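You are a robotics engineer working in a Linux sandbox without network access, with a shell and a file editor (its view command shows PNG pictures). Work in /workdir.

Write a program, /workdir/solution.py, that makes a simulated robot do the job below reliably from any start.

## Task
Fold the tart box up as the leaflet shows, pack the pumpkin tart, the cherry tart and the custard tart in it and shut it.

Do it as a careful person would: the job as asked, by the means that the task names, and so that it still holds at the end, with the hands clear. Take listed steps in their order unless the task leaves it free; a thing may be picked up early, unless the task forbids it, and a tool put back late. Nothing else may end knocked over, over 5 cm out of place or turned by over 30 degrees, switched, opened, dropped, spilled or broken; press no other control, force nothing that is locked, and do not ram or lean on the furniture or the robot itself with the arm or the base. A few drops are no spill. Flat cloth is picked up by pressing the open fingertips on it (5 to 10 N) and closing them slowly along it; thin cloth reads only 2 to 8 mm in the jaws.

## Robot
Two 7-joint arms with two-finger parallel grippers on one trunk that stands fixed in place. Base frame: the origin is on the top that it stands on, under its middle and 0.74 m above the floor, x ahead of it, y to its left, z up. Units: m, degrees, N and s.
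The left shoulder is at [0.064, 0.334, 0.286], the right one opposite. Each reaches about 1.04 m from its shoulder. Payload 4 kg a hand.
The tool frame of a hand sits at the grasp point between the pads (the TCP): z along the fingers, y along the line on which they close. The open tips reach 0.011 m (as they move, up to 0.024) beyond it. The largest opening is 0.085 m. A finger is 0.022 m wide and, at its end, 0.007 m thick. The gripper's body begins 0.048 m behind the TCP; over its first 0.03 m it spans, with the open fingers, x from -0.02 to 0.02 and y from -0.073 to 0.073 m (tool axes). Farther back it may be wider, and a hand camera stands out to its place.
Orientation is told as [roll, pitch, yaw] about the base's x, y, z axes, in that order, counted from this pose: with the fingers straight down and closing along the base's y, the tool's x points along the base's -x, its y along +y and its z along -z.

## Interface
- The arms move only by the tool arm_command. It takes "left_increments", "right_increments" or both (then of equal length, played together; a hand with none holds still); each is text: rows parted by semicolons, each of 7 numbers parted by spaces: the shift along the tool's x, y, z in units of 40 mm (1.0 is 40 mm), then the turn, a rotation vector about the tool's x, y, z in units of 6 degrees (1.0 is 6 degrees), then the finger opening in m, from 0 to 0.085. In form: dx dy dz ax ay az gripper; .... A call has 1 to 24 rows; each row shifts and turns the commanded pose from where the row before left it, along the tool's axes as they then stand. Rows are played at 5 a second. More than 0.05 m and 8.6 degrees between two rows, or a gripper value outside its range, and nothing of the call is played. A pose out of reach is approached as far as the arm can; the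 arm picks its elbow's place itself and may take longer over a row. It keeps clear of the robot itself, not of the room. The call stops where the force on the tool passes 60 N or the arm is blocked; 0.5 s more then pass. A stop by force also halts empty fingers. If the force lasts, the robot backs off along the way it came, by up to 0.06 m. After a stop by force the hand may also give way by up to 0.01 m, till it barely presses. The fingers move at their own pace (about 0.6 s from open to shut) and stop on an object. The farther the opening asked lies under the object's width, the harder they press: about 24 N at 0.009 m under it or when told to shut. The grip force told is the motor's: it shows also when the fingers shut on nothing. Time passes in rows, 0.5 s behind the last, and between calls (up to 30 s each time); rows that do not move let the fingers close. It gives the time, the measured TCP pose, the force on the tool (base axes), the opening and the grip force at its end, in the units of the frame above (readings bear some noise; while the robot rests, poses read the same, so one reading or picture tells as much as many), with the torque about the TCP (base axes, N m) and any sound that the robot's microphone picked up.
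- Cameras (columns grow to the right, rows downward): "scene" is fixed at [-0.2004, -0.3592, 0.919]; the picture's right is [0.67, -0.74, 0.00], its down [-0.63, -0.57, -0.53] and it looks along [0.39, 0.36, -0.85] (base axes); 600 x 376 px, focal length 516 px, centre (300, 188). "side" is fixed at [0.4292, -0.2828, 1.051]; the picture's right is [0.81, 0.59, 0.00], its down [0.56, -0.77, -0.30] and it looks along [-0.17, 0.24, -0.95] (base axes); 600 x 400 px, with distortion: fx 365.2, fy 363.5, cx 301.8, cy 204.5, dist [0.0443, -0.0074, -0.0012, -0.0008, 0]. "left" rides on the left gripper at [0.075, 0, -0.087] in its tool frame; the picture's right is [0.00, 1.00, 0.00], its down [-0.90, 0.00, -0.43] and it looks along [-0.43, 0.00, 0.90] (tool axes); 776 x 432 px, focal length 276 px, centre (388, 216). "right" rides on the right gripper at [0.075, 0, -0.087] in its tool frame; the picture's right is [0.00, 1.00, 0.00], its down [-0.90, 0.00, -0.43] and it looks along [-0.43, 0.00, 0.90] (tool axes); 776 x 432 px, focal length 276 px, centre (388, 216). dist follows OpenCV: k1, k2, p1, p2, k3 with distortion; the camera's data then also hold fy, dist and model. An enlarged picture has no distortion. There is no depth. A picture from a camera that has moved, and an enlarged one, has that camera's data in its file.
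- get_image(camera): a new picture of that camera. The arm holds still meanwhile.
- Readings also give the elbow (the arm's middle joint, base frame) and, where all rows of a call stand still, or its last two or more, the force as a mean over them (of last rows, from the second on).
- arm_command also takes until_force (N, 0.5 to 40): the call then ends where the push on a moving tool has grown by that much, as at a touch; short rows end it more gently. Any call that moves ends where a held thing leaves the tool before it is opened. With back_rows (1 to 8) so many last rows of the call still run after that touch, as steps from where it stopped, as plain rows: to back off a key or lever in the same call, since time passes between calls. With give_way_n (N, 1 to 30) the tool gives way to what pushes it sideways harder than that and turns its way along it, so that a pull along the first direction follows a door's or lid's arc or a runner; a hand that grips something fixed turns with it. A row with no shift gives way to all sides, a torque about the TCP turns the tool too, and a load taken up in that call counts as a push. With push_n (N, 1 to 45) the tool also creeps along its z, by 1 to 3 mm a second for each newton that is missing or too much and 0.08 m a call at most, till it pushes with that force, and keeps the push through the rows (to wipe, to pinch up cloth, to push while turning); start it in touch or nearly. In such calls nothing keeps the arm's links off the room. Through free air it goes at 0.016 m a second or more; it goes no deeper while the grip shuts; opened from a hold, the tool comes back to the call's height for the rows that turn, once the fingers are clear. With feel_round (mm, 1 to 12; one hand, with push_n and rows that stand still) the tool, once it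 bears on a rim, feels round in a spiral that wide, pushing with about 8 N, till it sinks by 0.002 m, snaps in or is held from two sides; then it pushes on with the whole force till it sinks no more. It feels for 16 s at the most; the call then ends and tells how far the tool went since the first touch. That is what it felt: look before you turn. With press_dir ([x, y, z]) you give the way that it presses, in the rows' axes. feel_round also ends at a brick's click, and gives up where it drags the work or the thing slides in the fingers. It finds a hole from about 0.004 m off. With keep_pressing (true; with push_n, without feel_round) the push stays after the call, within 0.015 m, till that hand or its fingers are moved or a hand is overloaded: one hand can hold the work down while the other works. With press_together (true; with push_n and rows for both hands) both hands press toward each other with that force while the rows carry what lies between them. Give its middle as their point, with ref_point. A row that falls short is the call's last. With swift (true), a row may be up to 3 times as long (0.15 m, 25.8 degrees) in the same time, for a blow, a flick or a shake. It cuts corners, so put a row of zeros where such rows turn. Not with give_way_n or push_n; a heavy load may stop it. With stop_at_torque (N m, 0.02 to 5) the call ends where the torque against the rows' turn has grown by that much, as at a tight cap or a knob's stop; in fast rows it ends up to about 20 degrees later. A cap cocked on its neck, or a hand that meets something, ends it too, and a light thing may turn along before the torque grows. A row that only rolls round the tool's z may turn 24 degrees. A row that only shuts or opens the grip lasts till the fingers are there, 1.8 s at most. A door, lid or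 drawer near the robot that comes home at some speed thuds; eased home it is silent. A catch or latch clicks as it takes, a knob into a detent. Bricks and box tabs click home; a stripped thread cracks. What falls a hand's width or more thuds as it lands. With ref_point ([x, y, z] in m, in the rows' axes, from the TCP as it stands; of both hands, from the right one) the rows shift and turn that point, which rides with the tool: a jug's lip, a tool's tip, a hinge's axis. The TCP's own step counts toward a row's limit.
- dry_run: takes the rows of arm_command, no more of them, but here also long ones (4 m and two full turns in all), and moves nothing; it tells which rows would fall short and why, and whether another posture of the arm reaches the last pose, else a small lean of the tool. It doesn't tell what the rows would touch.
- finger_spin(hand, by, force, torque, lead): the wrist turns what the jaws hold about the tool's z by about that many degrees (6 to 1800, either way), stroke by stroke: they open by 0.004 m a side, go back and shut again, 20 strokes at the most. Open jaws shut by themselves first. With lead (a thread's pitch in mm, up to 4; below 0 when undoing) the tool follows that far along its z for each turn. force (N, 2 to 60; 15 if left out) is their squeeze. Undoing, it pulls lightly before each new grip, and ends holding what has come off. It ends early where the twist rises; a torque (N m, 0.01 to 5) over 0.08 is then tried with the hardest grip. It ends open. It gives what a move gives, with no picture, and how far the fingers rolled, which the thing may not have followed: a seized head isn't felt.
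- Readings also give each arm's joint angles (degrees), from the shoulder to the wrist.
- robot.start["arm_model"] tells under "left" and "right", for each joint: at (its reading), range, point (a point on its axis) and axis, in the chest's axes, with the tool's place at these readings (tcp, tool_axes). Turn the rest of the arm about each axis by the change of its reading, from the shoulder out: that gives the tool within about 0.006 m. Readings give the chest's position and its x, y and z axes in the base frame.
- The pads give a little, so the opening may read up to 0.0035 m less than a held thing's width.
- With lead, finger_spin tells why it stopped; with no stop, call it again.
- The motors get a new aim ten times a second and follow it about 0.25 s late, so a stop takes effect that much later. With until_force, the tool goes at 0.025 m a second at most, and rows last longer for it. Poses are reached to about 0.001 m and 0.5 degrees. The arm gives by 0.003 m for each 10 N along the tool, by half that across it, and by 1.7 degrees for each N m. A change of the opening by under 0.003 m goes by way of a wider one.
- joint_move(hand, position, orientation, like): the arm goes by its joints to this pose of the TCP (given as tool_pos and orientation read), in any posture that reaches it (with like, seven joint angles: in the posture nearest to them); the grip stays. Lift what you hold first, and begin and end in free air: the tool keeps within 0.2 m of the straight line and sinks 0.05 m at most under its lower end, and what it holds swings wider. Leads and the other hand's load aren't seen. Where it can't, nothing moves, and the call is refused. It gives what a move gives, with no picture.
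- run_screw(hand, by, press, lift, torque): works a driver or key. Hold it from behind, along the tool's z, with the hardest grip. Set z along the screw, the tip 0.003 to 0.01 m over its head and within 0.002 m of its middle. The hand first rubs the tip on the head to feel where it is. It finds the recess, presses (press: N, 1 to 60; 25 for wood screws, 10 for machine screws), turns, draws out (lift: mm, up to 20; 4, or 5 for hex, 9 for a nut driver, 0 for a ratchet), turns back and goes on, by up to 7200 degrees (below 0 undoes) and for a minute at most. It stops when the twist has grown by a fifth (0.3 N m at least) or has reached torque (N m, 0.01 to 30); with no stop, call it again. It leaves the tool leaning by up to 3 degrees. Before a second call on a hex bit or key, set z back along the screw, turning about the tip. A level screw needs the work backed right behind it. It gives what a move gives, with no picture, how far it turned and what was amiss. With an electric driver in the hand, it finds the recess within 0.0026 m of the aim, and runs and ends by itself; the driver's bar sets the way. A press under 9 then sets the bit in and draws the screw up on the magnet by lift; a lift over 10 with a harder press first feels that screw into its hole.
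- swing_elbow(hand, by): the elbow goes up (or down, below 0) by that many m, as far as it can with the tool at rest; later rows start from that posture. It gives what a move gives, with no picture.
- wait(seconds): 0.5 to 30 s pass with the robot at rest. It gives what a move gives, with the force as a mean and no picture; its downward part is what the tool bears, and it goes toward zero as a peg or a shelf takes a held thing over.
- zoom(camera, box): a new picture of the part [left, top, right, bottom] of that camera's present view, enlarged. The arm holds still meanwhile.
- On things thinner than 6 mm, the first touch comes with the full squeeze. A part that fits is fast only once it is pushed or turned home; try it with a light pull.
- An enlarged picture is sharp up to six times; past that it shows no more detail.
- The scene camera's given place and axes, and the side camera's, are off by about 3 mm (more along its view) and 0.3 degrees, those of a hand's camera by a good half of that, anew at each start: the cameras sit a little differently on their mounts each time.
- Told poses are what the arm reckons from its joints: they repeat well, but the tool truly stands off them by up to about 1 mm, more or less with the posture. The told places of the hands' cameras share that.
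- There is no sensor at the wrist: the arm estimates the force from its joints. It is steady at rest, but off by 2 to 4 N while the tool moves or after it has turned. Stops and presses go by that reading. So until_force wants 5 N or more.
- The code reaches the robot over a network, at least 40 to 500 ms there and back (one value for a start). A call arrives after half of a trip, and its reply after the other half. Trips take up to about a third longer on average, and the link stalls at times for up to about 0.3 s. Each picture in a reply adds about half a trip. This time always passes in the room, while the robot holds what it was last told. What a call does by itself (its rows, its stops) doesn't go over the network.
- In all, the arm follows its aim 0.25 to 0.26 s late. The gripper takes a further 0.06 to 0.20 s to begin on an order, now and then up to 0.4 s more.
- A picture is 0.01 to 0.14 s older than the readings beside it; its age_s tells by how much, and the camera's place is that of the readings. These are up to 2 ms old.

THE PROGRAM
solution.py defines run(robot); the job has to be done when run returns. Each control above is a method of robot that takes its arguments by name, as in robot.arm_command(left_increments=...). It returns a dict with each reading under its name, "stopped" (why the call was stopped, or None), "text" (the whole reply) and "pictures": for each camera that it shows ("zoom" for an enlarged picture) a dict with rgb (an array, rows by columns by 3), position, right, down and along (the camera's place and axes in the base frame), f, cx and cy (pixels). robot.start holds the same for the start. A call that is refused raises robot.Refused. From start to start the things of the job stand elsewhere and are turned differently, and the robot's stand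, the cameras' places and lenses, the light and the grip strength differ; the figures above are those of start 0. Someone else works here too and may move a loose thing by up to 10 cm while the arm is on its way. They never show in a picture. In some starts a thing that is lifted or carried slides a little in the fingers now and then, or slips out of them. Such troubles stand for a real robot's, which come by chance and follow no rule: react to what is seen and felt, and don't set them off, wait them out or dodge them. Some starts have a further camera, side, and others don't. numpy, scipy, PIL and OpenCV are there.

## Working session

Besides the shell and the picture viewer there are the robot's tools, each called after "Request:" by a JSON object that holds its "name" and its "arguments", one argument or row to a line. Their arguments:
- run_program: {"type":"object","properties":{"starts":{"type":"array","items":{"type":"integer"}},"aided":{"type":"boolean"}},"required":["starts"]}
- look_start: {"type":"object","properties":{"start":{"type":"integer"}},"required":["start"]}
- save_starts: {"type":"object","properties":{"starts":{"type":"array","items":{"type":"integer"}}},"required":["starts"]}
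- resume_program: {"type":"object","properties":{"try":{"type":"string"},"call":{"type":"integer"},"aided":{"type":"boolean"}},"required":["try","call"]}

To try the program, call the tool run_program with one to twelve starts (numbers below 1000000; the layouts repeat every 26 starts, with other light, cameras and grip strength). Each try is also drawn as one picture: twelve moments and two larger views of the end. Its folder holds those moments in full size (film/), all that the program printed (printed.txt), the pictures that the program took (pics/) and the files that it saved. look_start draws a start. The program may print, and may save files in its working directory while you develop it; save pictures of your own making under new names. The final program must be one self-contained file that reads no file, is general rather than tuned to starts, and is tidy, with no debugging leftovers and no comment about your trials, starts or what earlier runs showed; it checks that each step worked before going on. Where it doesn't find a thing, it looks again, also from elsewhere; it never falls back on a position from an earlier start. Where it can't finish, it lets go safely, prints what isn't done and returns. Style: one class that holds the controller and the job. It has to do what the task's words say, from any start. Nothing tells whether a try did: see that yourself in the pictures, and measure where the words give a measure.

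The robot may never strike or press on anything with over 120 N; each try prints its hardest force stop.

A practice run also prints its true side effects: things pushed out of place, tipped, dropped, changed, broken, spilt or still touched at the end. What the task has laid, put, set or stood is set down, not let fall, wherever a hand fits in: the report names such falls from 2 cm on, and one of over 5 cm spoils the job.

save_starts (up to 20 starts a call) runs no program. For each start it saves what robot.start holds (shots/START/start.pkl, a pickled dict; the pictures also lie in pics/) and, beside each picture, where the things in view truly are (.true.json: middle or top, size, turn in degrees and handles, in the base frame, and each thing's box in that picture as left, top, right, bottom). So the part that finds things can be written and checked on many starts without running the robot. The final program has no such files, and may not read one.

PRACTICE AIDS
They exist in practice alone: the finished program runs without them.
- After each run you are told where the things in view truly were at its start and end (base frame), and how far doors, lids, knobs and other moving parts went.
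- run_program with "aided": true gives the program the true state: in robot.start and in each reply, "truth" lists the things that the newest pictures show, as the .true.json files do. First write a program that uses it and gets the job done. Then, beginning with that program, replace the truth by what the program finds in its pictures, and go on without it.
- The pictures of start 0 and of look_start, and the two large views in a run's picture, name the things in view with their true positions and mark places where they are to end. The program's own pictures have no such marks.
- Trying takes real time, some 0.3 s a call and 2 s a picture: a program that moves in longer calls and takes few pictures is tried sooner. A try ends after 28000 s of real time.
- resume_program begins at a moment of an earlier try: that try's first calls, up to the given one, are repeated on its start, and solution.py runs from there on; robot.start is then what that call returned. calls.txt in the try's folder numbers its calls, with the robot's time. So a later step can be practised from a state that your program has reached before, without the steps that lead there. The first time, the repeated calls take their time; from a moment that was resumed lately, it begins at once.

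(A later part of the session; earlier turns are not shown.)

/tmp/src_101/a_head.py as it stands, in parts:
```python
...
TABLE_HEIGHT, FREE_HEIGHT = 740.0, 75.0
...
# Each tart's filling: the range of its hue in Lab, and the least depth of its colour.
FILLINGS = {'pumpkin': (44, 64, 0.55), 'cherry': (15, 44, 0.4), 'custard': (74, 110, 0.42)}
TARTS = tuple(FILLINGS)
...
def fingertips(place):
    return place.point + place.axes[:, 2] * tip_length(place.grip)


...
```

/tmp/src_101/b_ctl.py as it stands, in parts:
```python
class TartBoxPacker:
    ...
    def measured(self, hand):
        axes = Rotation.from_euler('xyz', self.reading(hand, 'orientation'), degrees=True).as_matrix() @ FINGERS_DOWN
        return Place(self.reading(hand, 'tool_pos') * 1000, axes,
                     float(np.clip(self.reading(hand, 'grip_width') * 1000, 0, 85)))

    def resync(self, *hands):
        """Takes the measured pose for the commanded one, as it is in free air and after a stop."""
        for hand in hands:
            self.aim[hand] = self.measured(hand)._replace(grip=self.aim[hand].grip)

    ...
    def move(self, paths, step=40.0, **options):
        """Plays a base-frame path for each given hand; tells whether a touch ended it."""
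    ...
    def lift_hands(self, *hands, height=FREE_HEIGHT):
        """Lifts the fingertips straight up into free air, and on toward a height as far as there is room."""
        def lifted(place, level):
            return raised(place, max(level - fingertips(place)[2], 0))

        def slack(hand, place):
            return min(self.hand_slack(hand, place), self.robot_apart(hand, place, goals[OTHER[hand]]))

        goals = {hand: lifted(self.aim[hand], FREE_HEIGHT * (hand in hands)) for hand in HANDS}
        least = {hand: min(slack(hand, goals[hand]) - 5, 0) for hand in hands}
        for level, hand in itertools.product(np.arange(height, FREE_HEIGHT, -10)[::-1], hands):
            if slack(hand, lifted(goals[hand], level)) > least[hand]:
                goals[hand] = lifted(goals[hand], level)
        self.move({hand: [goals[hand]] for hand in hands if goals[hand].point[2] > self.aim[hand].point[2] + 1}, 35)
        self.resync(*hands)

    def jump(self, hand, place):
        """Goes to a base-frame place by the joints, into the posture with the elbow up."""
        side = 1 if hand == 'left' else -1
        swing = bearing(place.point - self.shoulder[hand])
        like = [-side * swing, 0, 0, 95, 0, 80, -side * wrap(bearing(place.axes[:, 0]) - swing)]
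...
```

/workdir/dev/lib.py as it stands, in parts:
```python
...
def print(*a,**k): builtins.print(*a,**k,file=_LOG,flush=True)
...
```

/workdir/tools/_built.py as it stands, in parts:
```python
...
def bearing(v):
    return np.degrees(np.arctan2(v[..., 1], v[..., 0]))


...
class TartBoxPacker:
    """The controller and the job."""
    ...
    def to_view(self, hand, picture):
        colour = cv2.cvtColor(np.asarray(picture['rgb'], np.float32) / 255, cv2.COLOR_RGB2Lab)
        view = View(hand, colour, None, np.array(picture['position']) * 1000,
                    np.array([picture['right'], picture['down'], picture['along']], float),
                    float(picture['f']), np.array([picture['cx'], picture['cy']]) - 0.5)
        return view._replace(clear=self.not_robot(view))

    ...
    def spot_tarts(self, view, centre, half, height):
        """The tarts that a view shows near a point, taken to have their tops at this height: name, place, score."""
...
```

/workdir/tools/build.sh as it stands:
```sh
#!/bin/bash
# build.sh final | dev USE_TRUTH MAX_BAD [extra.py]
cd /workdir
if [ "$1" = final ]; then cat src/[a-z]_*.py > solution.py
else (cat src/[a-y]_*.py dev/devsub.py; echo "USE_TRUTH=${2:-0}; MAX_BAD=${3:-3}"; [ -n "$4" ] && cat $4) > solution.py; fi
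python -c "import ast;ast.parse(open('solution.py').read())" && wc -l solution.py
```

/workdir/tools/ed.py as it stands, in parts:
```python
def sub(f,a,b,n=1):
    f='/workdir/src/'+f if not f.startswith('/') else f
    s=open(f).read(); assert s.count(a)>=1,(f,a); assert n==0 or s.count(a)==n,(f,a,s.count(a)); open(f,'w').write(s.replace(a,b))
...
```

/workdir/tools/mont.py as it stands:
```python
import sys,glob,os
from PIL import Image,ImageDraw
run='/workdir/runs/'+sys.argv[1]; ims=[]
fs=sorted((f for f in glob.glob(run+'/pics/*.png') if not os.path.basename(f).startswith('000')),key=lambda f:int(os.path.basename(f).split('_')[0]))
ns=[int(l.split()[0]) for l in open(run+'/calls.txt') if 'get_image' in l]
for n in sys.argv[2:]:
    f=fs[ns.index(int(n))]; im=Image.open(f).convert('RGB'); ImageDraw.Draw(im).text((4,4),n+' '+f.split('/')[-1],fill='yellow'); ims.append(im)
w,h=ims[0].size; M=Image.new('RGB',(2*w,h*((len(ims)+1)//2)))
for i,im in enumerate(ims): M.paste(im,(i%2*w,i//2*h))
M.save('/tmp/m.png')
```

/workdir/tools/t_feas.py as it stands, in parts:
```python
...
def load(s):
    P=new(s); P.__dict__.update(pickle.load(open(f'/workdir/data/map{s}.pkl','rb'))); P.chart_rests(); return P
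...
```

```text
truly, parts that move: tart box inner wall turns from 90 (shut) to 0 (open) degrees: 0 at the start, 0 to 108.9 on the way, 97.1 at the end; tart box wall top turns from 90 (shut) to 0 (open) degrees: 0 at the start, 0 to 97.7 on the way, 81.8 at the end; tart box left front ear turns from 90 (shut) to 0 (open) degrees: -0 at the start, -5.8 to 151.9 on the way, 89.5 at the end; tart box front wall turns from 90 (shut) to 0 (open) degrees: -0 at the start, -0.2 to 90.6 on the way, 89.3 at the end; tart box right front ear turns from 90 (shut) to 0 (open) degrees: -0 at the start, -8.8 to 155 on the way, 89.5 at the end; tart box left side turns from 90 (shut) to 0 (open) degrees: 0 at the start, 0 to 137.1 on the way, 89.2 at the end; tart box right side turns from 90 (shut) to 0 (open) degrees: 0 at the start, 0 to 138.5 on the way, 89.2 at the end; tart box left back ear turns from 90 (shut) to 0 (open) degrees: 0 at the start, -5.8 to 159.2 on the way, 90 at the end

start 247: the program ran to its end; ended at 854 s after 424 calls; force stops 0; side effects: none; picture: runs/102_start247/film.png
truly, at the start (base frame, m): tart box middle [0.158, 0.158, 0.002], turned 125.0 degrees; pumpkin tart middle [0.315, -0.247, 0.019], turned 6.0 degrees; tart box inside top [0.157, 0.157, 0.003], turned 125.0 degrees; cherry tart middle [0.306, -0.161, 0.019], turned 6.0 degrees; custard tart middle [0.297, -0.076, 0.019], turned 6.0 degrees; tart box left front ear middle [0.299, 0.128, 0.002], turned to -0.0 degrees (shut 90.0, open 0.0); tart board middle [0.306, -0.161, 0.005], turned 6.0 degrees; tart box inner wall middle [0.277, 0.24, 0.002], turned to 0.0 degrees (shut 90.0, open 0.0); tart box wall top middle [0.258, 0.227, 0.002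], turned to 0.0 degrees (shut 90.0, open 0.0); tart box front wall middle [0.238, 0.213, 0.002], turned to -0.0 degrees (shut 90.0, open 0.0); tart box left side middle [0.218, 0.072, 0.002], turned to 0.0 degrees (shut 90.0, open 0.0); tart box left back ear middle [0.138, 0.017, 0.002], turned to 0.0 degrees (shut 90.0, open 0.0); tart box right front ear middle [0.18, 0.3, 0.002], turned to -0.0 degrees (shut 90.0, open 0.0)
truly, at the end (base frame, m): tart box middle [0.312, 0.128, 0.002], turned -145.0 degrees; pumpkin tart middle [0.29, 0.086, 0.012], turned -40.0 degrees; tart box inside top [0.313, 0.127, 0.003], turned -145.0 degrees; cherry tart middle [0.359, 0.136, 0.012], turned -39.0 degrees; custard tart middle [0.295, 0.149, 0.012], turned -48.0 degrees; tart box wall top middle [0.27, 0.189, 0.043], turned to 82.0 degrees (shut 90.0, open 0.0); tart box lid middle [0.315, 0.125, 0.041], turned to 91.0 degrees (shut 90.0, open 0.0); tart box lid flap middle [0.276, 0.18, 0.023], turned to 101.6 degrees (shut 90.0, open 0.0); tart box inner wall middle [0.272, 0.186, 0.023], turned to 96.9 degrees (shut 90.0, open 0.0); tart box front wall middle [0.268, 0.191, 0.022], turned to 89.3 degrees (shut 90.0, open 0.0); tart box left front ear middle [0.318, 0.222, 0.022], turned to 89.5 degrees (shut 90.0, open 0.0); tart box right front ear middle [0.222, 0.155, 0.022], turned to 89.5 degrees (shut 90.0, open 0.0); tart box left lid wing middle [0.379, 0.173, 0.025], turned to 87.2 degrees (shut 90.0, open 0.0); tart box right lid wing middle [0.247, 0.081, 0.025], turned to 87.2 degrees (shut 90.0, open 0.0); tart box left side middle [0.381, 0.177, 0.022], turned to 89.1 degrees (shut 90.0, open 0.0); tart box right side middle [0.243, 0.08, 0.022],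 turned to 89.2 degrees (shut 90.0, open 0.0)
truly, parts that move: tart box left front ear turns from 90 (shut) to 0 (open) degrees: -0 at the start, -3 to 152.3 on the way, 89.5 at the end; tart box inner wall turns from 90 (shut) to 0 (open) degrees: 0 at the start, 0 to 108.9 on the way, 96.9 at the end; tart box wall top turns from 90 (shut) to 0 (open) degrees: 0 at the start, 0 to 98.2 on the way, 82 at the end; tart box front wall turns from 90 (shut) to 0 (open) degrees: -0 at the start, -0.1 to 90.7 on the way, 89.3 at the end; tart box left side turns from 90 (shut) to 0 (open) degrees: 0 at the start, 0 to 135.8 on the way, 89.1 at the end; tart box left back ear turns from 90 (shut) to 0 (open) degrees: 0 at the start, -3 to 159.5 on the way, 91 at the end; tart box right front ear turns from 90 (shut) to 0 (open) degrees: -0 at the start, -10.1 to 156.2 on the way, 89.5 at the end; tart box right side turns from 90 (shut) to 0 (open) degrees: 0 at the start, 0 to 139.1 on the way, 89.2 at the end

start 250: the program ran to its end; ended at 851 s after 402 calls; force stops 0; side effects: none; picture: runs/102_start250/film.png
truly, at the start (base frame, m): tart box middle [0.255, 0.086, 0.002], turned 95.0 degrees; pumpkin tart middle [0.197, -0.267, 0.019], turned -48.0 degrees; tart box inside top [0.253, 0.086, 0.003], turned 95.0 degrees; cherry tart middle [0.261, -0.209, 0.019], turned -48.0 degrees; custard tart middle [0.325, -0.152, 0.019], turned -48.0 degrees; tart box inner wall middle [0.399, 0.097, 0.002], turned to 0.0 degrees (shut 90.0, open 0.0); tart box wall top middle [0.375, 0.096, 0.002], turned to 0.0 degrees (shut 90.0, open 0.0); tart box left front ear middle [0.362, -0.01, 0.002], turned to -0.0 degrees (shut 90.0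, open 0.0); tart box front wall middle [0.352, 0.094, 0.002], turned to -0.0 degrees (shut 90.0, open 0.0); tart box right front ear middle [0.345, 0.198, 0.002], turned to -0.0 degrees (shut 90.0, open 0.0); tart board middle [0.261, -0.209, 0.005], turned -48.0 degrees; tart box left side middle [0.263, -0.018, 0.002], turned to 0.0 degrees (shut 90.0, open 0.0); tart box right side middle [0.246, 0.19, 0.002], turned to 0.0 degrees (shut 90.0, open 0.0)
truly, at the end (base frame, m): tart box middle [0.353, 0.011, 0.002], turned 68.0 degrees; pumpkin tart middle [0.348, 0.056, 0.012], turned -41.0 degrees; tart box inside top [0.352, 0.012, 0.003], turned 68.0 degrees; cherry tart middle [0.317, -0.023, 0.012], turned -62.0 degrees; custard tart middle [0.377, -0.001, 0.012], turned -52.0 degrees; tart box left lid wing middle [0.321, -0.062, 0.025], turned to 87.1 degrees (shut 90.0, open 0.0); tart box left side middle [0.321, -0.067, 0.022], turned to 89.1 degrees (shut 90.0, open 0.0); tart box left back ear middle [0.262, -0.017, 0.022], turned to 89.8 degrees (shut 90.0, open 0.0); tart board middle [0.261, -0.209, 0.005], turned -48.0 degrees; tart box lid middle [0.349, 0.013, 0.041], turned to 91.0 degrees (shut 90.0, open 0.0); tart box left front ear middle [0.399, -0.071, 0.022], turned to 89.5 degrees (shut 90.0, open 0.0); tart box wall top middle [0.421, -0.017, 0.043], turned to 82.1 degrees (shut 90.0, open 0.0); tart box back wall middle [0.283, 0.04, 0.022], turned to 90.4 degrees (shut 90.0, open 0.0); tart box lid flap middle [0.412, -0.013, 0.023], turned to 98.7 degrees (shut 90.0, open 0.0); tart box inner wall middle [0.418, -0.015, 0.023], turned to 96.8 degrees (shut 90.0, open 0.0); tart box front wall middle [0.424, -0.018, 0.022], turned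 to 89.3 degrees (shut 90.0, open 0.0)
truly, parts that move: tart box inner wall turns from 90 (shut) to 0 (open) degrees: 0 at the start, 0 to 109 on the way, 96.8 at the end; tart box wall top turns from 90 (shut) to 0 (open) degrees: 0 at the start, 0 to 98.1 on the way, 82.1 at the end; tart box left front ear turns from 90 (shut) to 0 (open) degrees: -0 at the start, -2.3 to 152.6 on the way, 89.5 at the end; tart box front wall turns from 90 (shut) to 0 (open) degrees: -0 at the start, -0.1 to 90.7 on the way, 89.3 at the end; tart box right front ear turns from 90 (shut) to 0 (open) degrees: -0 at the start, -6.6 to 155.1 on the way, 89.5 at the end; tart box left side turns from 90 (shut) to 0 (open) degrees: 0 at the start, -0.1 to 135.4 on the way, 89.1 at the end; tart box right side turns from 90 (shut) to 0 (open) degrees: 0 at the start, -0.1 to 137.5 on the way, 89.1 at the end; tart box right back ear turns from 90 (shut) to 0 (open) degrees: 0 at the start, -6.6 to 159.5 on the way, 91.1 at the end

start 253: the program ran to its end; ended at 58 s after 26 calls; force stops 0; side effects: none; picture: runs/102_start253/film.png
truly, at the start (base frame, m): tart box middle [0.207, 0.198, 0.002], turned 148.0 degrees; pumpkin tart middle [0.465, 0.518, 0.019], turned 102.0 degrees; tart box inside top [0.206, 0.197, 0.003], turned 148.0 degrees; cherry tart middle [0.381, 0.499, 0.019], turned 102.0 degrees; custard tart middle [0.297, 0.481, 0.019], turned 102.0 degrees; tart board middle [0.381, 0.499, 0.005], turned 102.0 degrees; tart box leaflet middle [0.416, -0.119, 0.133], turned -150.0 degrees; tart box inner wall middle [0.282, 0.321, 0.002], turned to 0.0 degrees (shut 90.0, open 0.0); tart box wall top middle [0.27, 0.301, 0.002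], turned to -0.0 degrees (shut 90.0, open 0.0); tart box left front ear middle [0.347, 0.228, 0.002], turned to -0.0 degrees (shut 90.0, open 0.0); tart box front wall middle [0.258, 0.281, 0.002], turned to -0.0 degrees (shut 90.0, open 0.0); tart box left back ear middle [0.245, 0.061, 0.002], turned to 0.0 degrees (shut 90.0, open 0.0); tart box left side middle [0.296, 0.143, 0.002], turned to 0.0 degrees (shut 90.0, open 0.0); tart box left lid wing middle [0.187, -0.015, 0.002], turned to 0.0 degrees (shut 90.0, open 0.0); tart box back wall middle [0.156, 0.115, 0.002], turned to -0.0 degrees (shut 90.0, open 0.0); tart box lid middle [0.108, 0.037, 0.002], turned to 0.0 degrees (shut 90.0, open 0.0)
truly, at the end (base frame, m): tart box middle [0.207, 0.198, 0.002], turned 148.0 degrees; pumpkin tart middle [0.465, 0.518, 0.019], turned 102.0 degrees; tart box inside top [0.206, 0.197, 0.003], turned 148.0 degrees; cherry tart middle [0.381, 0.499, 0.019], turned 102.0 degrees; custard tart middle [0.297, 0.481, 0.019], turned 102.0 degrees; tart board middle [0.381, 0.499, 0.005], turned 102.0 degrees; tart box leaflet middle [0.416, -0.119, 0.133], turned -150.0 degrees; tart box inner wall middle [0.282, 0.321, 0.002], turned to 0.0 degrees (shut 90.0, open 0.0); tart box wall top middle [0.27, 0.301, 0.002], turned to -0.0 degrees (shut 90.0, open 0.0); tart box left front ear middle [0.347, 0.228, 0.002], turned to -0.0 degrees (shut 90.0, open 0.0); tart box front wall middle [0.258, 0.281, 0.002], turned to -0.0 degrees (shut 90.0, open 0.0); tart box left lid wing middle [0.187, -0.015, 0.002], turned to 0.0 degrees (shut 90.0, open 0.0); tart box left back ear middle [0.245, 0.061, 0.002], turned to 0.0 degrees (shut 90.0, open 0.0)
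truly, parts that move: tart box inner wall turns from 90 (shut) to 0 (open) degrees: 0 at the start, 0 to 0 on the way, 0 at the end; tart box wall top turns from 90 (shut) to 0 (open) degrees: -0 at the start, -0 to -0 on the way, -0 at the end; tart box left front ear turns from 90 (shut) to 0 (open) degrees: -0 at the start, -0 to -0 on the way, -0 at the end; tart box front wall turns from 90 (shut) to 0 (open) degrees: -0 at the start, -0 to -0 on the way, -0 at the end; tart box left back ear turns from 90 (shut) to 0 (open) degrees: 0 at the start, 0 to 0 on the way, 0 at the end; tart box left side turns from 90 (shut) to 0 (open) degrees: 0 at the start, 0 to 0 on the way, 0 at the end; tart box left lid wing turns from 90 (shut) to 0 (open) degrees: 0 at the start, 0 to 0 on the way, 0 at the end; tart box back wall turns from 90 (shut) to 0 (open) degrees: -0 at the start, -0 to -0 on the way, -0 at the end
Nothing is done: not every tart was found
```

```bash
cd /workdir; cp -r src /tmp/src_102; for s in 241 253; do awk '{printf "%s:%s:%s ", $1, $2, substr($4,1,3)} END {print ""}' runs/102_start$s/calls.txt; done; cat > /tmp/t_253.py <<'E'
import sys, glob, json, pickle, os, numpy as np
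from PIL import Image
sys.path.insert(0, '/workdir'); import solution as S
np.set_printoptions(precision=2, suppress=True)
class R: start = pickle.load(open('/workdir/shots/0/start.pkl', 'rb'))
P = S.TartBoxPacker(R()); P.not_robot = lambda v: np.ones(v.colour.shape[:2], np.float32)
def view(f):
    j = json.load(open(f[:-4] + '.json')); j['rgb'] = np.array(Image.open(f).convert('RGB')); return P.to_view('left' if 'left' in f else 'right', j)
run = 'runs/102_start253'
fs = sorted((f for f in glob.glob(run + '/pics/*.png') if not os.path.basename(f).startswith('000')), key=lambda f: int(os.path.basename(f).split('_')[0]))
import cv2
for f in fs:
    v = view(f); print(f[-14:], v.origin.round(), [(n, p[:2].round(), round(float(m), 2)) for n, p, m in P.spot_tarts(v, (250, 0), (400, 720), 27)])
    for n, p in (('pu', (465, 518, 27)), ('ch', (381, 499, 27)), ('cu', (297, 481, 27))):
        q = (np.array(p) - v.origin) @ v.axes.T; u = q[:2] / q[2] * v.focal + v.centre
        if q[2] > 0 and 3 < u[0] < 772 and 3 < u[1] < 428:
            c = np.median(v.colour[int(u[1]) - 2:int(u[1]) + 3, int(u[0]) - 2:int(u[0]) + 3].reshape(-1, 3), 0); t = c[1:] / (c[0] + 16)
            print('     ', n, u.round(), c.round(), 'hue %.0f depth %.2f' % (S.bearing(t), np.linalg.norm(t)))
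E
python /tmp/t_253.py; n=$(grep get_image runs/102_start253/calls.txt | tail -4 | awk '{printf "%s ", $1}'); python tools/mont.py 102_start253 $n
```

```text
1:3.7:joi 2:7.3:joi 3:9.0:arm 4:9.4:get 5:10.2:get 6:12.6:arm 7:14.6:arm 8:15.0:get 9:15.8:get 10:18.3:arm 11:20.2:arm 12:20.6:get 13:21.3:get 14:29.8:arm 15:32.3:joi 16:32.7:get 17:58.5:arm 18:61.3:arm 19:63.8:arm 20:66.7:arm 21:67.1:get 22:67.8:get 23:69.5:arm 24:71.1:arm 25:72.8:arm 26:74.3:arm 27:76.2:arm 28:78.5:arm 29:78.8:get 30:79.5:get 31:82.3:arm 32:83.9:swi 33:85.4:arm 34:87.3:arm 35:88.8:arm 36:90.3:arm 37:92.7:arm 38:93.0:get 39:93.8:get 40:96.4:arm 41:98.8:arm 42:100.7:arm 43:101.1:get 44:101.8:get 45:103.8:arm 46:105.5:arm 47:107.1:arm 48:107.5:get 49:108.2:get 50:110.3:arm 51:111.9:arm 52:113.5:arm 53:116.0:arm 54:117.5:arm 55:121.0:arm 56:137.0:wai 57:139.1:arm 58:141.2:arm 59:141.7:get 60:142.3:get 61:146.8:arm 62:148.9:swi 63:150.7:arm 64:151.1:get 65:151.8:get 66:153.4:arm 67:155.2:arm 68:157.2:arm 69:160.7:arm 70:163.8:arm 71:165.6:swi 72:169.3:arm 73:171.4:swi 74:175.8:arm 75:177.2:swi 76:179.0:arm 77:180.6:swi 78:182.8:arm 79:184.0:arm 80:185.3:arm 81:186.6:arm 82:187.8:arm 83:189.1:arm 84:190.3:arm 85:191.7:arm 
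1:3.6:joi 2:6.2:joi 3:7.5:arm 4:7.7:get 5:8.1:get 6:10.2:arm 7:11.9:arm 8:12.0:get 9:12.4:get 10:14.4:arm 11:16.1:arm 12:16.3:get 13:16.6:get 14:25.6:arm 15:28.8:joi 16:29.8:arm 17:30.0:get 18:37.5:arm 19:38.6:arm 20:38.8:get 21:46.8:arm 22:49.1:arm 23:50.1:arm 24:50.3:get 25:57.7:arm 26:57.9:get 
s/005_left.png [325. 226. 452.] []
/006_right.png [ 340. -115.  462.] []
s/010_left.png [406. 150. 462.] [('cherry', array([382., 504.]), 1.24), ('pumpkin', array([466., 522.]), 1.0)]
      pu [142. 119.] [39. 37. 47.] hue 51 depth 1.09
      ch [164. 175.] [19. 35. 24.] hue 34 depth 1.22
      cu [183. 227.] [56. 15. 48.] hue 73 depth 0.70
/011_right.png [ 406. -151.  462.] []
s/014_left.png [341. 114. 462.] [('pumpkin', array([346., 560.]), 0.62)]
      pu [320. 383.] [7. 3. 4.] hue 58 depth 0.23
      ch [366. 375.] [7. 2. 5.] hue 65 depth 0.23
      cu [412. 366.] [8. 2. 5.] hue 64 depth 0.22
/015_right.png [ 326. -226.  452.] []
s/020_left.png [337. 453. 432.] [('cherry', array([382., 498.]), 1.24), ('pumpkin', array([467., 517.]), 1.03)]
      pu [351. 181.] [38. 36. 45.] hue 51 depth 1.09
      ch [384. 135.] [19. 34. 23.] hue 34 depth 1.16
      cu [424.  82.] [55. 14. 46.] hue 73 depth 0.69
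s/024_left.png [512. 451. 432.] [('cherry', array([382., 500.]), 1.21), ('pumpkin', array([467., 519.]), 1.01)]
      pu [384. 147.] [39. 37. 46.] hue 51 depth 1.06
      ch [434. 173.] [20. 35. 23.] hue 34 depth 1.16
      cu [480. 198.] [55. 14. 47.] hue 73 depth 0.69
s/029_left.png [446. 612. 432.] [('cherry', array([379., 500.]), 1.0), ('pumpkin', array([464., 518.]), 0.92)]
      pu [396. 156.] [38. 33. 41.] hue 51 depth 0.98
      ch [339. 164.] [36. 23. 16.] hue 35 depth 0.55
      cu [283. 171.] [49. 13. 42.] hue 73 depth 0.67
s/032_left.png [512. 567. 312.] [('cherry', array([379., 501.]), 1.14), ('pumpkin', array([464., 519.]), 0.86)]
      pu [383. 156.] [46. 32. 36.] hue 49 depth 0.78
      ch [338. 216.] [22. 33. 22.] hue 34 depth 1.06
      cu [300. 265.] [49. 14. 44.] hue 73 depth 0.71
```

View /tmp/m.png

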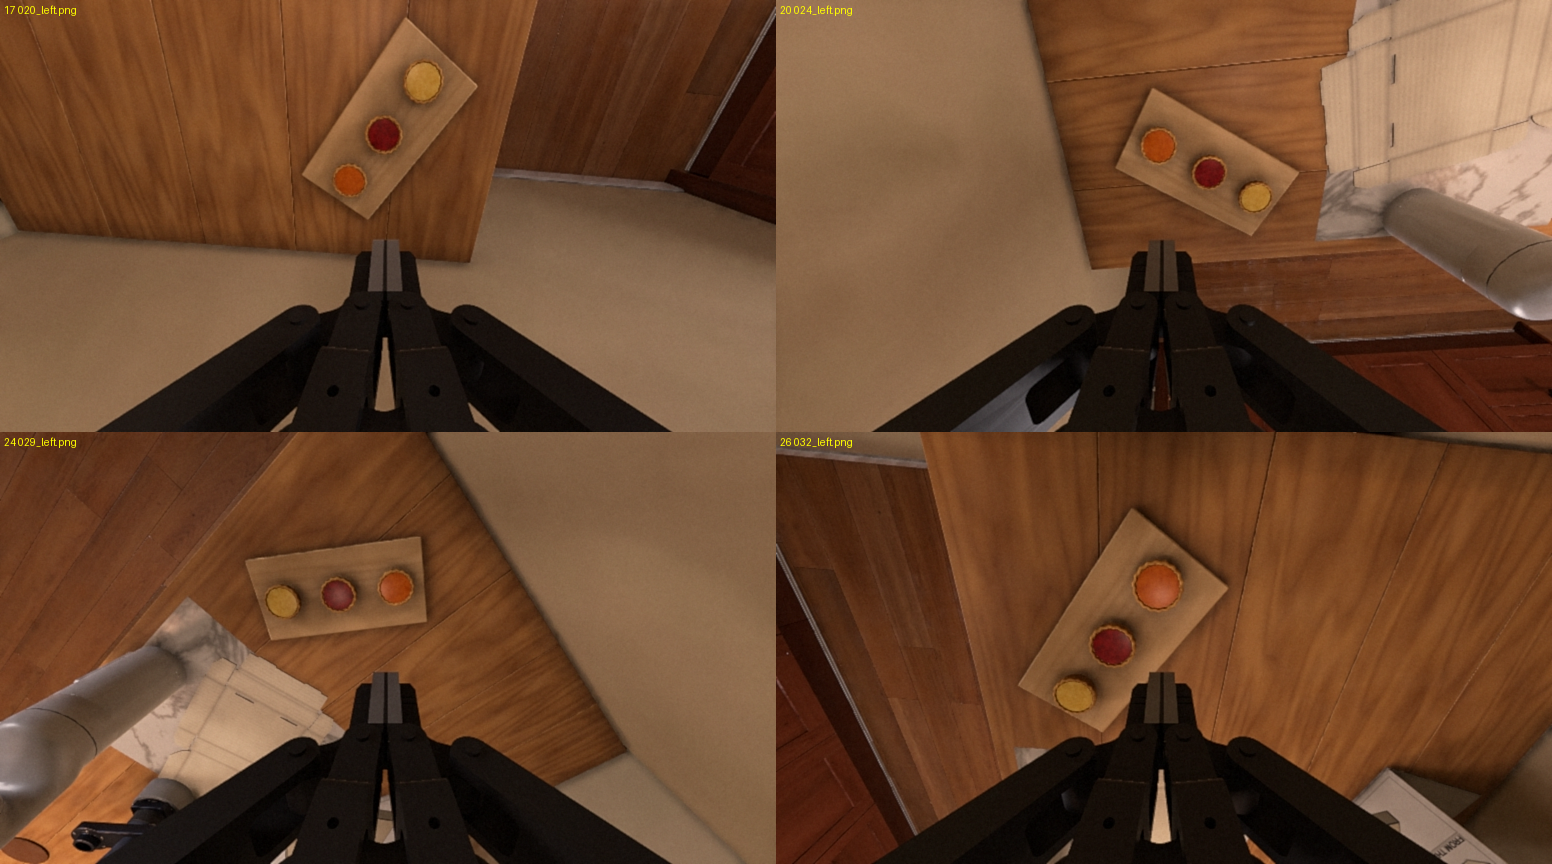

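View /workdir/runs/102_start241/film.png

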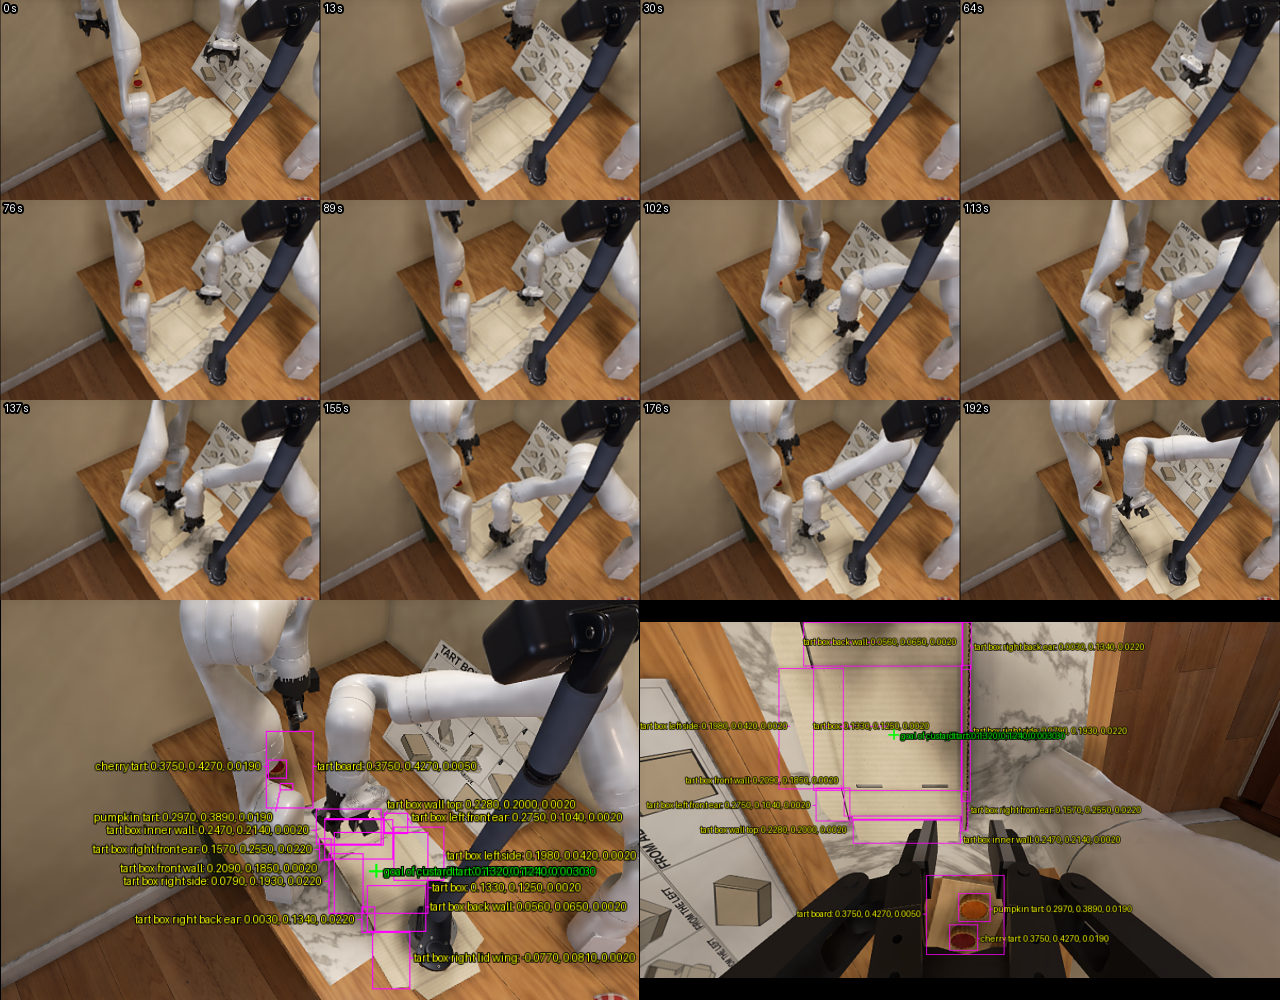

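```bash
cd /workdir/tools; cat > e1.py <<'E'
from ed import *
sub('a_head.py', "'custard': (74, 110, 0.42)", "'custard': (66, 110, 0.42)")
sub('b_ctl.py', '''        self.move({hand: [goals[hand]] for hand in hands if goals[hand].point[2] > self.aim[hand].point[2] + 1}, 35)
        self.resync(*hands)
''', '''        try:
            self.move({hand: [goals[hand]] for hand in hands if goals[hand].point[2] > self.aim[hand].point[2] + 1}, 35)
        except Trouble:
            if any(fingertips(self.measured(hand))[2] < FREE_HEIGHT - 5 for hand in hands):
                raise
        self.resync(*hands)
''')
E
python e1.py; cd ..; tools/build.sh final; cp solution.py /tmp/sol_final.py; cat > /tmp/t_cu.py <<'E'
import sys, glob, json, pickle, os, numpy as np
from PIL import Image
sys.path.insert(0, '/tmp'); import sol_final as S
class R: start = pickle.load(open('/workdir/shots/0/start.pkl', 'rb'))
P = S.TartBoxPacker(R()); P.not_robot = lambda v: np.ones(v.colour.shape[:2], np.float32)
def view(f):
    j = json.load(open(f[:-4] + '.json')); j['rgb'] = np.array(Image.open(f).convert('RGB')); return P.to_view('left' if 'left' in f else 'right', j)
S.FILLINGS['custard'] = (74, 110, 0.42); S.FILLINGS['low'] = (66, 74, 0.42)
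for run in sys.argv[1:]:
    fs = sorted((f for f in glob.glob(run + '/pics/*.png') if not os.path.basename(f).startswith('000')), key=lambda f: int(os.path.basename(f).split('_')[0]))
    out = []
    for f in fs[:6]:
        v = view(f)
        out += [f'{n[:2]}({p[0]:.0f},{p[1]:.0f}){m:.2f}' for n, p, m in P.spot_tarts(v, (250, 0), (400, 720), 27) if n in ('custard', 'low')]
    print(run[-12:], *out, flush=True)
E
(ls -d runs/102_start253 runs/102_start2[34]* runs/101_* runs/095_* | OMP_NUM_THREADS=1 nice python /tmp/t_cu.py $(cat) > /tmp/cu.txt 2>&1 &) ; tools/build.sh dev 0 5
```

```text
1828 solution.py
1934 solution.py
```

Request:
{"name": "run_program", "arguments": {
  "starts": [241,253]
}}

```text
start 241: the program ran to its end; ended at 1044 s after 515 calls; force stops 0; side effects: none; picture: runs/103_start241/film.png
truly, at the start (base frame, m): tart box middle [0.114, 0.179, 0.002], turned -132.0 degrees; pumpkin tart middle [0.299, 0.386, 0.019], turned -63.0 degrees; tart box inside top [0.116, 0.178, 0.003], turned -132.0 degrees; cherry tart middle [0.375, 0.425, 0.019], turned -63.0 degrees; custard tart middle [0.452, 0.464, 0.019], turned -63.0 degrees; tart box leaflet middle [0.461, -0.044, 0.133], turned -137.0 degrees; tart box lid flap middle [0.321, -0.004, 0.002], turned to 0.0 degrees (shut 90.0, open 0.0); tart box left lid wing middle [0.321, 0.123, 0.002], turned to 0.0 degrees (shut 90.0, open 0.0); tart box lid middle [0.256, 0.054, 0.002], turned to 0.0 degrees (shut 90.0, open 0.0); tart box left back ear middle [0.256, 0.193, 0.002], turned to 0.0 degrees (shut 90.0, open 0.0); tart box right lid wing middle [0.195, -0.019, 0.002], turned to 0.0 degrees (shut 90.0, open 0.0); tart box back wall middle [0.187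, 0.115, 0.002], turned to -0.0 degrees (shut 90.0, open 0.0); tart board middle [0.375, 0.425, 0.005], turned -63.0 degrees; tart box right back ear middle [0.117, 0.037, 0.002], turned to 0.0 degrees (shut 90.0, open 0.0); tart box left side middle [0.184, 0.258, 0.002], turned to 0.0 degrees (shut 90.0, open 0.0); tart box right side middle [0.045, 0.101, 0.002], turned to 0.0 degrees (shut 90.0, open 0.0)
truly, at the end (base frame, m): tart box middle [0.287, 0.167, 0.002], turned 45.0 degrees; pumpkin tart middle [0.301, 0.21, 0.012], turned -139.0 degrees; tart box inside top [0.286, 0.168, 0.003], turned 45.0 degrees; cherry tart middle [0.243, 0.15, 0.012], turned -138.0 degrees; custard tart middle [0.306, 0.147, 0.012], turned -148.0 degrees; tart box wall top middle [0.339, 0.116, 0.043], turned to 83.6 degrees (shut 90.0, open 0.0); tart box lid middle [0.284, 0.17, 0.04], turned to 91.4 degrees (shut 90.0, open 0.0); tart box inner wall middle [0.337, 0.118, 0.023], turned to 95.3 degrees (shut 90.0, open 0.0); tart box lid flap middle [0.332, 0.123, 0.022], turned to 100.3 degrees (shut 90.0, open 0.0); tart box front wall middle [0.342, 0.113, 0.022], turned to 89.3 degrees (shut 90.0, open 0.0); tart box right front ear middle [0.38, 0.158, 0.022], turned to 89.5 degrees (shut 90.0, open 0.0); tart box left front ear middle [0.298, 0.074, 0.022], turned to 89.5 degrees (shut 90.0, open 0.0); tart box right lid wing middle [0.341, 0.226, 0.024], turned to 87.2 degrees (shut 90.0, open 0.0); tart box left lid wing middle [0.229, 0.112, 0.024], turned to 87.2 degrees (shut 90.0, open 0.0); tart box right side middle [0.346, 0.227, 0.022], turned to 89.3 degrees (shut 90.0, open 0.0); tart box left side middle [0.228, 0.107, 0.022], turned to 89.3 degrees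 (shut 90.0, open 0.0)
truly, parts that move: tart box lid flap turns from 90 (shut) to 0 (open) degrees: 0 at the start, 0 to 170.5 on the way, 100.3 at the end; tart box left lid wing turns from 90 (shut) to 0 (open) degrees: 0 at the start, 0 to 97.3 on the way, 87.2 at the end; tart box lid turns from 90 (shut) to 0 (open) degrees: 0 at the start, -0.8 to 91.4 on the way, 91.4 at the end; tart box left back ear turns from 90 (shut) to 0 (open) degrees: 0 at the start, -0.9 to 161.2 on the way, 91.7 at the end; tart box right lid wing turns from 90 (shut) to 0 (open) degrees: 0 at the start, 0 to 96.3 on the way, 87.2 at the end; tart box back wall turns from 90 (shut) to 0 (open) degrees: -0 at the start, -0.4 to 78.6 on the way, 45.3 at the end; tart box right back ear turns from 90 (shut) to 0 (open) degrees: 0 at the start, -4.9 to 162.6 on the way, 92.1 at the end; tart box left side turns from 90 (shut) to 0 (open) degrees: 0 at the start, 0 to 134.7 on the way, 89.3 at the end
the custard tart: the fingers did not shut on the tart

start 253: the program ran to its end; ended at 813 s after 449 calls; force stops 0; side effects: none; picture: runs/103_start253/film.png
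truly, at the start (base frame, m): tart box middle [0.207, 0.198, 0.002], turned 148.0 degrees; pumpkin tart middle [0.465, 0.518, 0.019], turned 102.0 degrees; tart box inside top [0.206, 0.197, 0.003], turned 148.0 degrees; cherry tart middle [0.381, 0.499, 0.019], turned 102.0 degrees; custard tart middle [0.297, 0.481, 0.019], turned 102.0 degrees; tart board middle [0.381, 0.499, 0.005], turned 102.0 degrees; tart box leaflet middle [0.416, -0.119, 0.133], turned -150.0 degrees; tart box inner wall middle [0.282, 0.321, 0.002], turned to 0.0 degrees (shut 90.0, open 0.0); tart box wall top middle [0.27, 0.301, 0.002], turned to -0.0 degrees (shut 90.0, open 0.0); tart box left front ear middle [0.347, 0.228, 0.002], turned to -0.0 degrees (shut 90.0, open 0.0); tart box front wall middle [0.258, 0.281, 0.002], turned to -0.0 degrees (shut 90.0, open 0.0); tart box left back ear middle [0.245, 0.061, 0.002], turned to 0.0 degrees (shut 90.0, open 0.0); tart box left side middle [0.296, 0.143, 0.002], turned to 0.0 degrees (shut 90.0, open 0.0); tart box left lid wing middle [0.187, -0.015, 0.002], turned to 0.0 degrees (shut 90.0, open 0.0); tart box back wall middle [0.156, 0.115, 0.002], turned to -0.0 degrees (shut 90.0, open 0.0); tart box lid middle [0.108, 0.037, 0.002], turned to 0.0 degrees (shut 90.0, open 0.0)
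truly, at the end (base frame, m): tart box middle [0.374, 0.217, 0.002], turned 68.0 degrees; pumpkin tart middle [0.372, 0.262, 0.012], turned 50.0 degrees; tart box inside top [0.373, 0.218, 0.003], turned 68.0 degrees; cherry tart middle [0.339, 0.185, 0.012], turned 110.0 degrees; custard tart middle [0.399, 0.207, 0.012], turned 100.0 degrees; tart box wall top middle [0.442, 0.189, 0.043], turned to 82.7 degrees (shut 90.0, open 0.0); tart box lid middle [0.37, 0.219, 0.041], turned to 91.0 degrees (shut 90.0, open 0.0); tart box lid flap middle [0.433, 0.193, 0.023], turned to 101.2 degrees (shut 90.0, open 0.0); tart box inner wall middle [0.439, 0.19, 0.023], turned to 96.2 degrees (shut 90.0, open 0.0); tart box front wall middle [0.445, 0.188, 0.022], turned to 89.3 degrees (shut 90.0, open 0.0); tart box left front ear middle [0.42, 0.135, 0.022], turned to 89.5 degrees (shut 90.0, open 0.0); tart box right lid wing middle [0.403, 0.292, 0.025], turned to 87.2 degrees (shut 90.0, open 0.0); tart box left lid wing middle [0.342, 0.144, 0.025], turned to 87.2 degrees (shut 90.0, open 0.0); tart box right side middle [0.406, 0.295, 0.022], turned to 89.2 degrees (shut 90.0, open 0.0); tart box left side middle [0.342, 0.139, 0.022], turned to 89.1 degrees (shut 90.0, open 0.0); tart box back wall middle [0.304, 0.246, 0.022], turned to 90.5 degrees (shut 90.0, open 0.0)
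truly, parts that move: tart box inner wall turns from 90 (shut) to 0 (open) degrees: 0 at the start, 0 to 109 on the way, 96.2 at the end; tart box wall top turns from 90 (shut) to 0 (open) degrees: -0 at the start, -0 to 97.5 on the way, 82.7 at the end; tart box left front ear turns from 90 (shut) to 0 (open) degrees: -0 at the start, -2 to 153.4 on the way, 89.5 at the end; tart box front wall turns from 90 (shut) to 0 (open) degrees: -0 at the start, -0.1 to 90 on the way, 89.3 at the end; tart box left back ear turns from 90 (shut) to 0 (open) degrees: 0 at the start, -2 to 160.6 on the way, 91.2 at the end; tart box left side turns from 90 (shut) to 0 (open) degrees: 0 at the start, 0 to 135.3 on the way, 89.1 at the end; tart box left lid wing turns from 90 (shut) to 0 (open) degrees: 0 at the start, 0 to 94.4 on the way, 87.2 at the end; tart box back wall turns from 90 (shut) to 0 (open) degrees: -0 at the start, -0.4 to 90.7 on the way, 90.5 at the end
```

```bash
cd /workdir; cat /tmp/cu.txt | cut -c1-200; for s in 241 253; do grep -E "TROUBLE|FAILED|END|CRASH|stock|gave" runs/103_start$s/log.txt | cut -c1-220; grep -E "reach" runs/103_start$s/trace.txt | head -5 | cut -c1-400; done
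```

```text
095_start182 cu(223,-167)0.80 cu(224,-165)0.89 cu(222,-163)0.86
095_start183 cu(267,554)0.96
095_start186 cu(110,-556)0.87
095_start189 cu(454,462)0.98
095_start190 cu(196,264)0.94 cu(197,263)0.92 cu(195,266)0.87 cu(197,262)0.91
095_start193 cu(319,-151)0.97 cu(320,-147)1.06 cu(321,-151)0.95 cu(322,-152)0.78
095_start197 cu(186,258)0.92 cu(186,258)0.91 cu(185,257)0.90 cu(186,257)0.91
095_start199 cu(407,298)0.94 cu(406,296)0.99 cu(403,291)1.02 cu(404,296)0.86
095_start201 cu(297,481)1.00
095_start204 cu(364,-39)0.99 cu(367,-36)0.92 cu(367,-36)0.98 cu(366,-39)0.78 cu(363,-39)0.98
095_start206 cu(368,308)0.90 cu(362,311)0.91 cu(369,319)1.02
095_start207 cu(371,-357)0.91 cu(374,-360)0.88
101_start210 cu(147,-164)0.96 cu(147,-165)0.98 cu(147,-164)0.99
101_start211 cu(249,-322)0.93 cu(248,-321)0.92 cu(248,-321)0.88 cu(247,-323)0.88
101_start213 cu(215,-93)1.01 cu(216,-91)1.04 cu(214,-92)1.02 cu(216,-93)1.04
101_start214 cu(66,-135)1.02 cu(64,-131)0.94 cu(68,-133)1.01
101_start217 cu(217,-169)0.77 cu(219,-166)0.98 cu(224,-168)0.95
101_start218 cu(235,-121)0.88 cu(234,-121)1.01 cu(233,-122)0.91
101_start220 cu(122,-196)0.91 cu(118,-200)0.89 cu(122,-194)0.90
101_start221 cu(295,-75)1.03 cu(297,-74)0.99 lo(331,418)0.58 cu(296,-78)1.00 cu(294,-74)0.82
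101_start222 cu(251,-252)0.90 cu(253,-248)0.91 cu(249,-251)0.90 cu(250,-249)0.89
101_start224 cu(325,-152)0.79 cu(328,-153)0.98 cu(325,-152)0.84 cu(325,-152)0.92
101_start226 cu(209,-247)0.91 cu(210,-249)0.90 cu(211,-247)0.91 cu(211,-249)0.89
101_start228 cu(360,532)0.95 cu(357,530)0.70
102_start231 cu(261,-183)0.77 cu(260,-179)0.97 cu(259,-181)0.96
102_start232 cu(367,316)0.98 cu(367,317)0.98 cu(363,317)1.00
102_start233 cu(374,-355)0.91 cu(374,-353)0.89
102_start236 cu(148,-162)1.01 cu(146,-169)1.00 cu(147,-166)0.97
102_start239 cu(213,-92)0.94 cu(213,-96)1.01 cu(215,-90)0.59 cu(213,-95)0.98 cu(214,-94)0.92
102_start241 cu(452,463)0.97
102_start243 cu(217,-168)0.81 cu(218,-166)0.98 cu(216,-168)0.95
102_start247 cu(297,-74)1.05 cu(297,-76)0.86 cu(298,-74)1.02 cu(298,-75)0.75
102_start253 lo(298,484)0.86
[15 t29] stock [ 114.6  178.8 -131.6] board [375.2 424.6  27. ] {'pumpkin': array([298.4, 386.8]), 'cherry': array([375.2, 424.6]), 'custard': array([452.3, 463.3])}
[279 t578] FAILED s+=88 s-=89 fe+=89 fe-=89 be+=92 be-=92 front=90 rim=81 inner=98
[455 t927] TROUBLE the fingers did not shut on the tart take_tart<pack
[515 t1042] END s+=93 s-=93 fe+=89 fe-=89 be+=92 be-=91 front=89 rim=82 inner=96 back=93 lid=88 w+=86 w-=88 flap=100 real 2483 elbow -0.3719 MB 399
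31 t82 straighten<travel r [  0.3 230.3  57.2] F[-1.4 -1.3 -1.6] g0.0 el22 q-6 right hand out of reach, approached as far as the arm can: row 1
62 t151 straighten<travel r [ 96.9  -2.5 115.8] F[-1.  -1.4 -2.2] g29.9 el21 q10 right hand out of reach, approached as far as the arm can: row 1
71 t168 straighten<carry r [133.6 196.3  12.1] F[ 1.4 -1.6  3.7] g2.7 el31 q-8 right hand out of reach, approached as far as the arm can: row 1
73 t174 straighten<carry r [ 40.4 116.3  11.8] F[ 4.9 -2.9 -1.4] g2.7 el36 q-9 right hand out of reach, approached as far as the arm can: row 1
75 t180 straighten<carry r [ 36.  -34.1  12.4] F[10.3 -4.6 -3.7] g2.7 el28 q-7 right hand out of reach, approached as far as the arm can: row 1
[17 t30] stock [207.4 198.6 148.4] board [381.2 499.5  12. ] {'custard': array([298.1, 481.3]), 'cherry': array([381.2, 499.5]), 'pumpkin': array([465.7, 518. ])}
[449 t812] END s+=94 s-=88 fe+=89 fe-=89 be+=92 be-=90 front=89 rim=83 inner=96 back=93 lid=89 w+=85 w-=88 flap=101 real 1953 elbow -0.3609 MB 397
20 t68 straighten<travel r [-46.9  57.2 246.1] F[3.6 1.3 3.1] g0.0 el18 q-6 right hand out of reach, approached as far as the arm can: row 1
41 t97 straighten<travel r [55.9 -0.1 72.7] F[-1.3 -2.3 -0.5] g0.0 el28 q-7 right hand out of reach, approached as far as the arm can: row 1
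63 t143 straighten<travel l [-89.4 -11.2  76.9] F[ 0.1  1.  -1.9] g30.0 el34 q-12 left hand out of reach, approached as far as the arm can: row 1
71 t156 straighten<carry l [-190.4   -1.9   11.5] F[ 0.1  1.9 -3.9] g2.8 el59 q-16 left hand out of reach, approached as far as the arm can: row 1
79 t171 straighten<travel l [101.3  -4.   91.7] F[-0.3 -1.1 -2.9] g0.0 el39 q20 left hand out of reach, approached as far as the arm can: row 1
```

```bash
cd /workdir; ps aux | grep -E "t_cu|python" | grep -v grep | head; tools/build.sh final; cmp solution.py /tmp/sol_final.py && echo same; wc -l solution.py; python -c "import ast;ast.parse(open('solution.py').read())"; uptime; nproc
```

```text
1828 solution.py
same
1828 solution.py
 03:10:29 up 22:33,  0 users,  load average: 0.09, 0.04, 0.07
2
```

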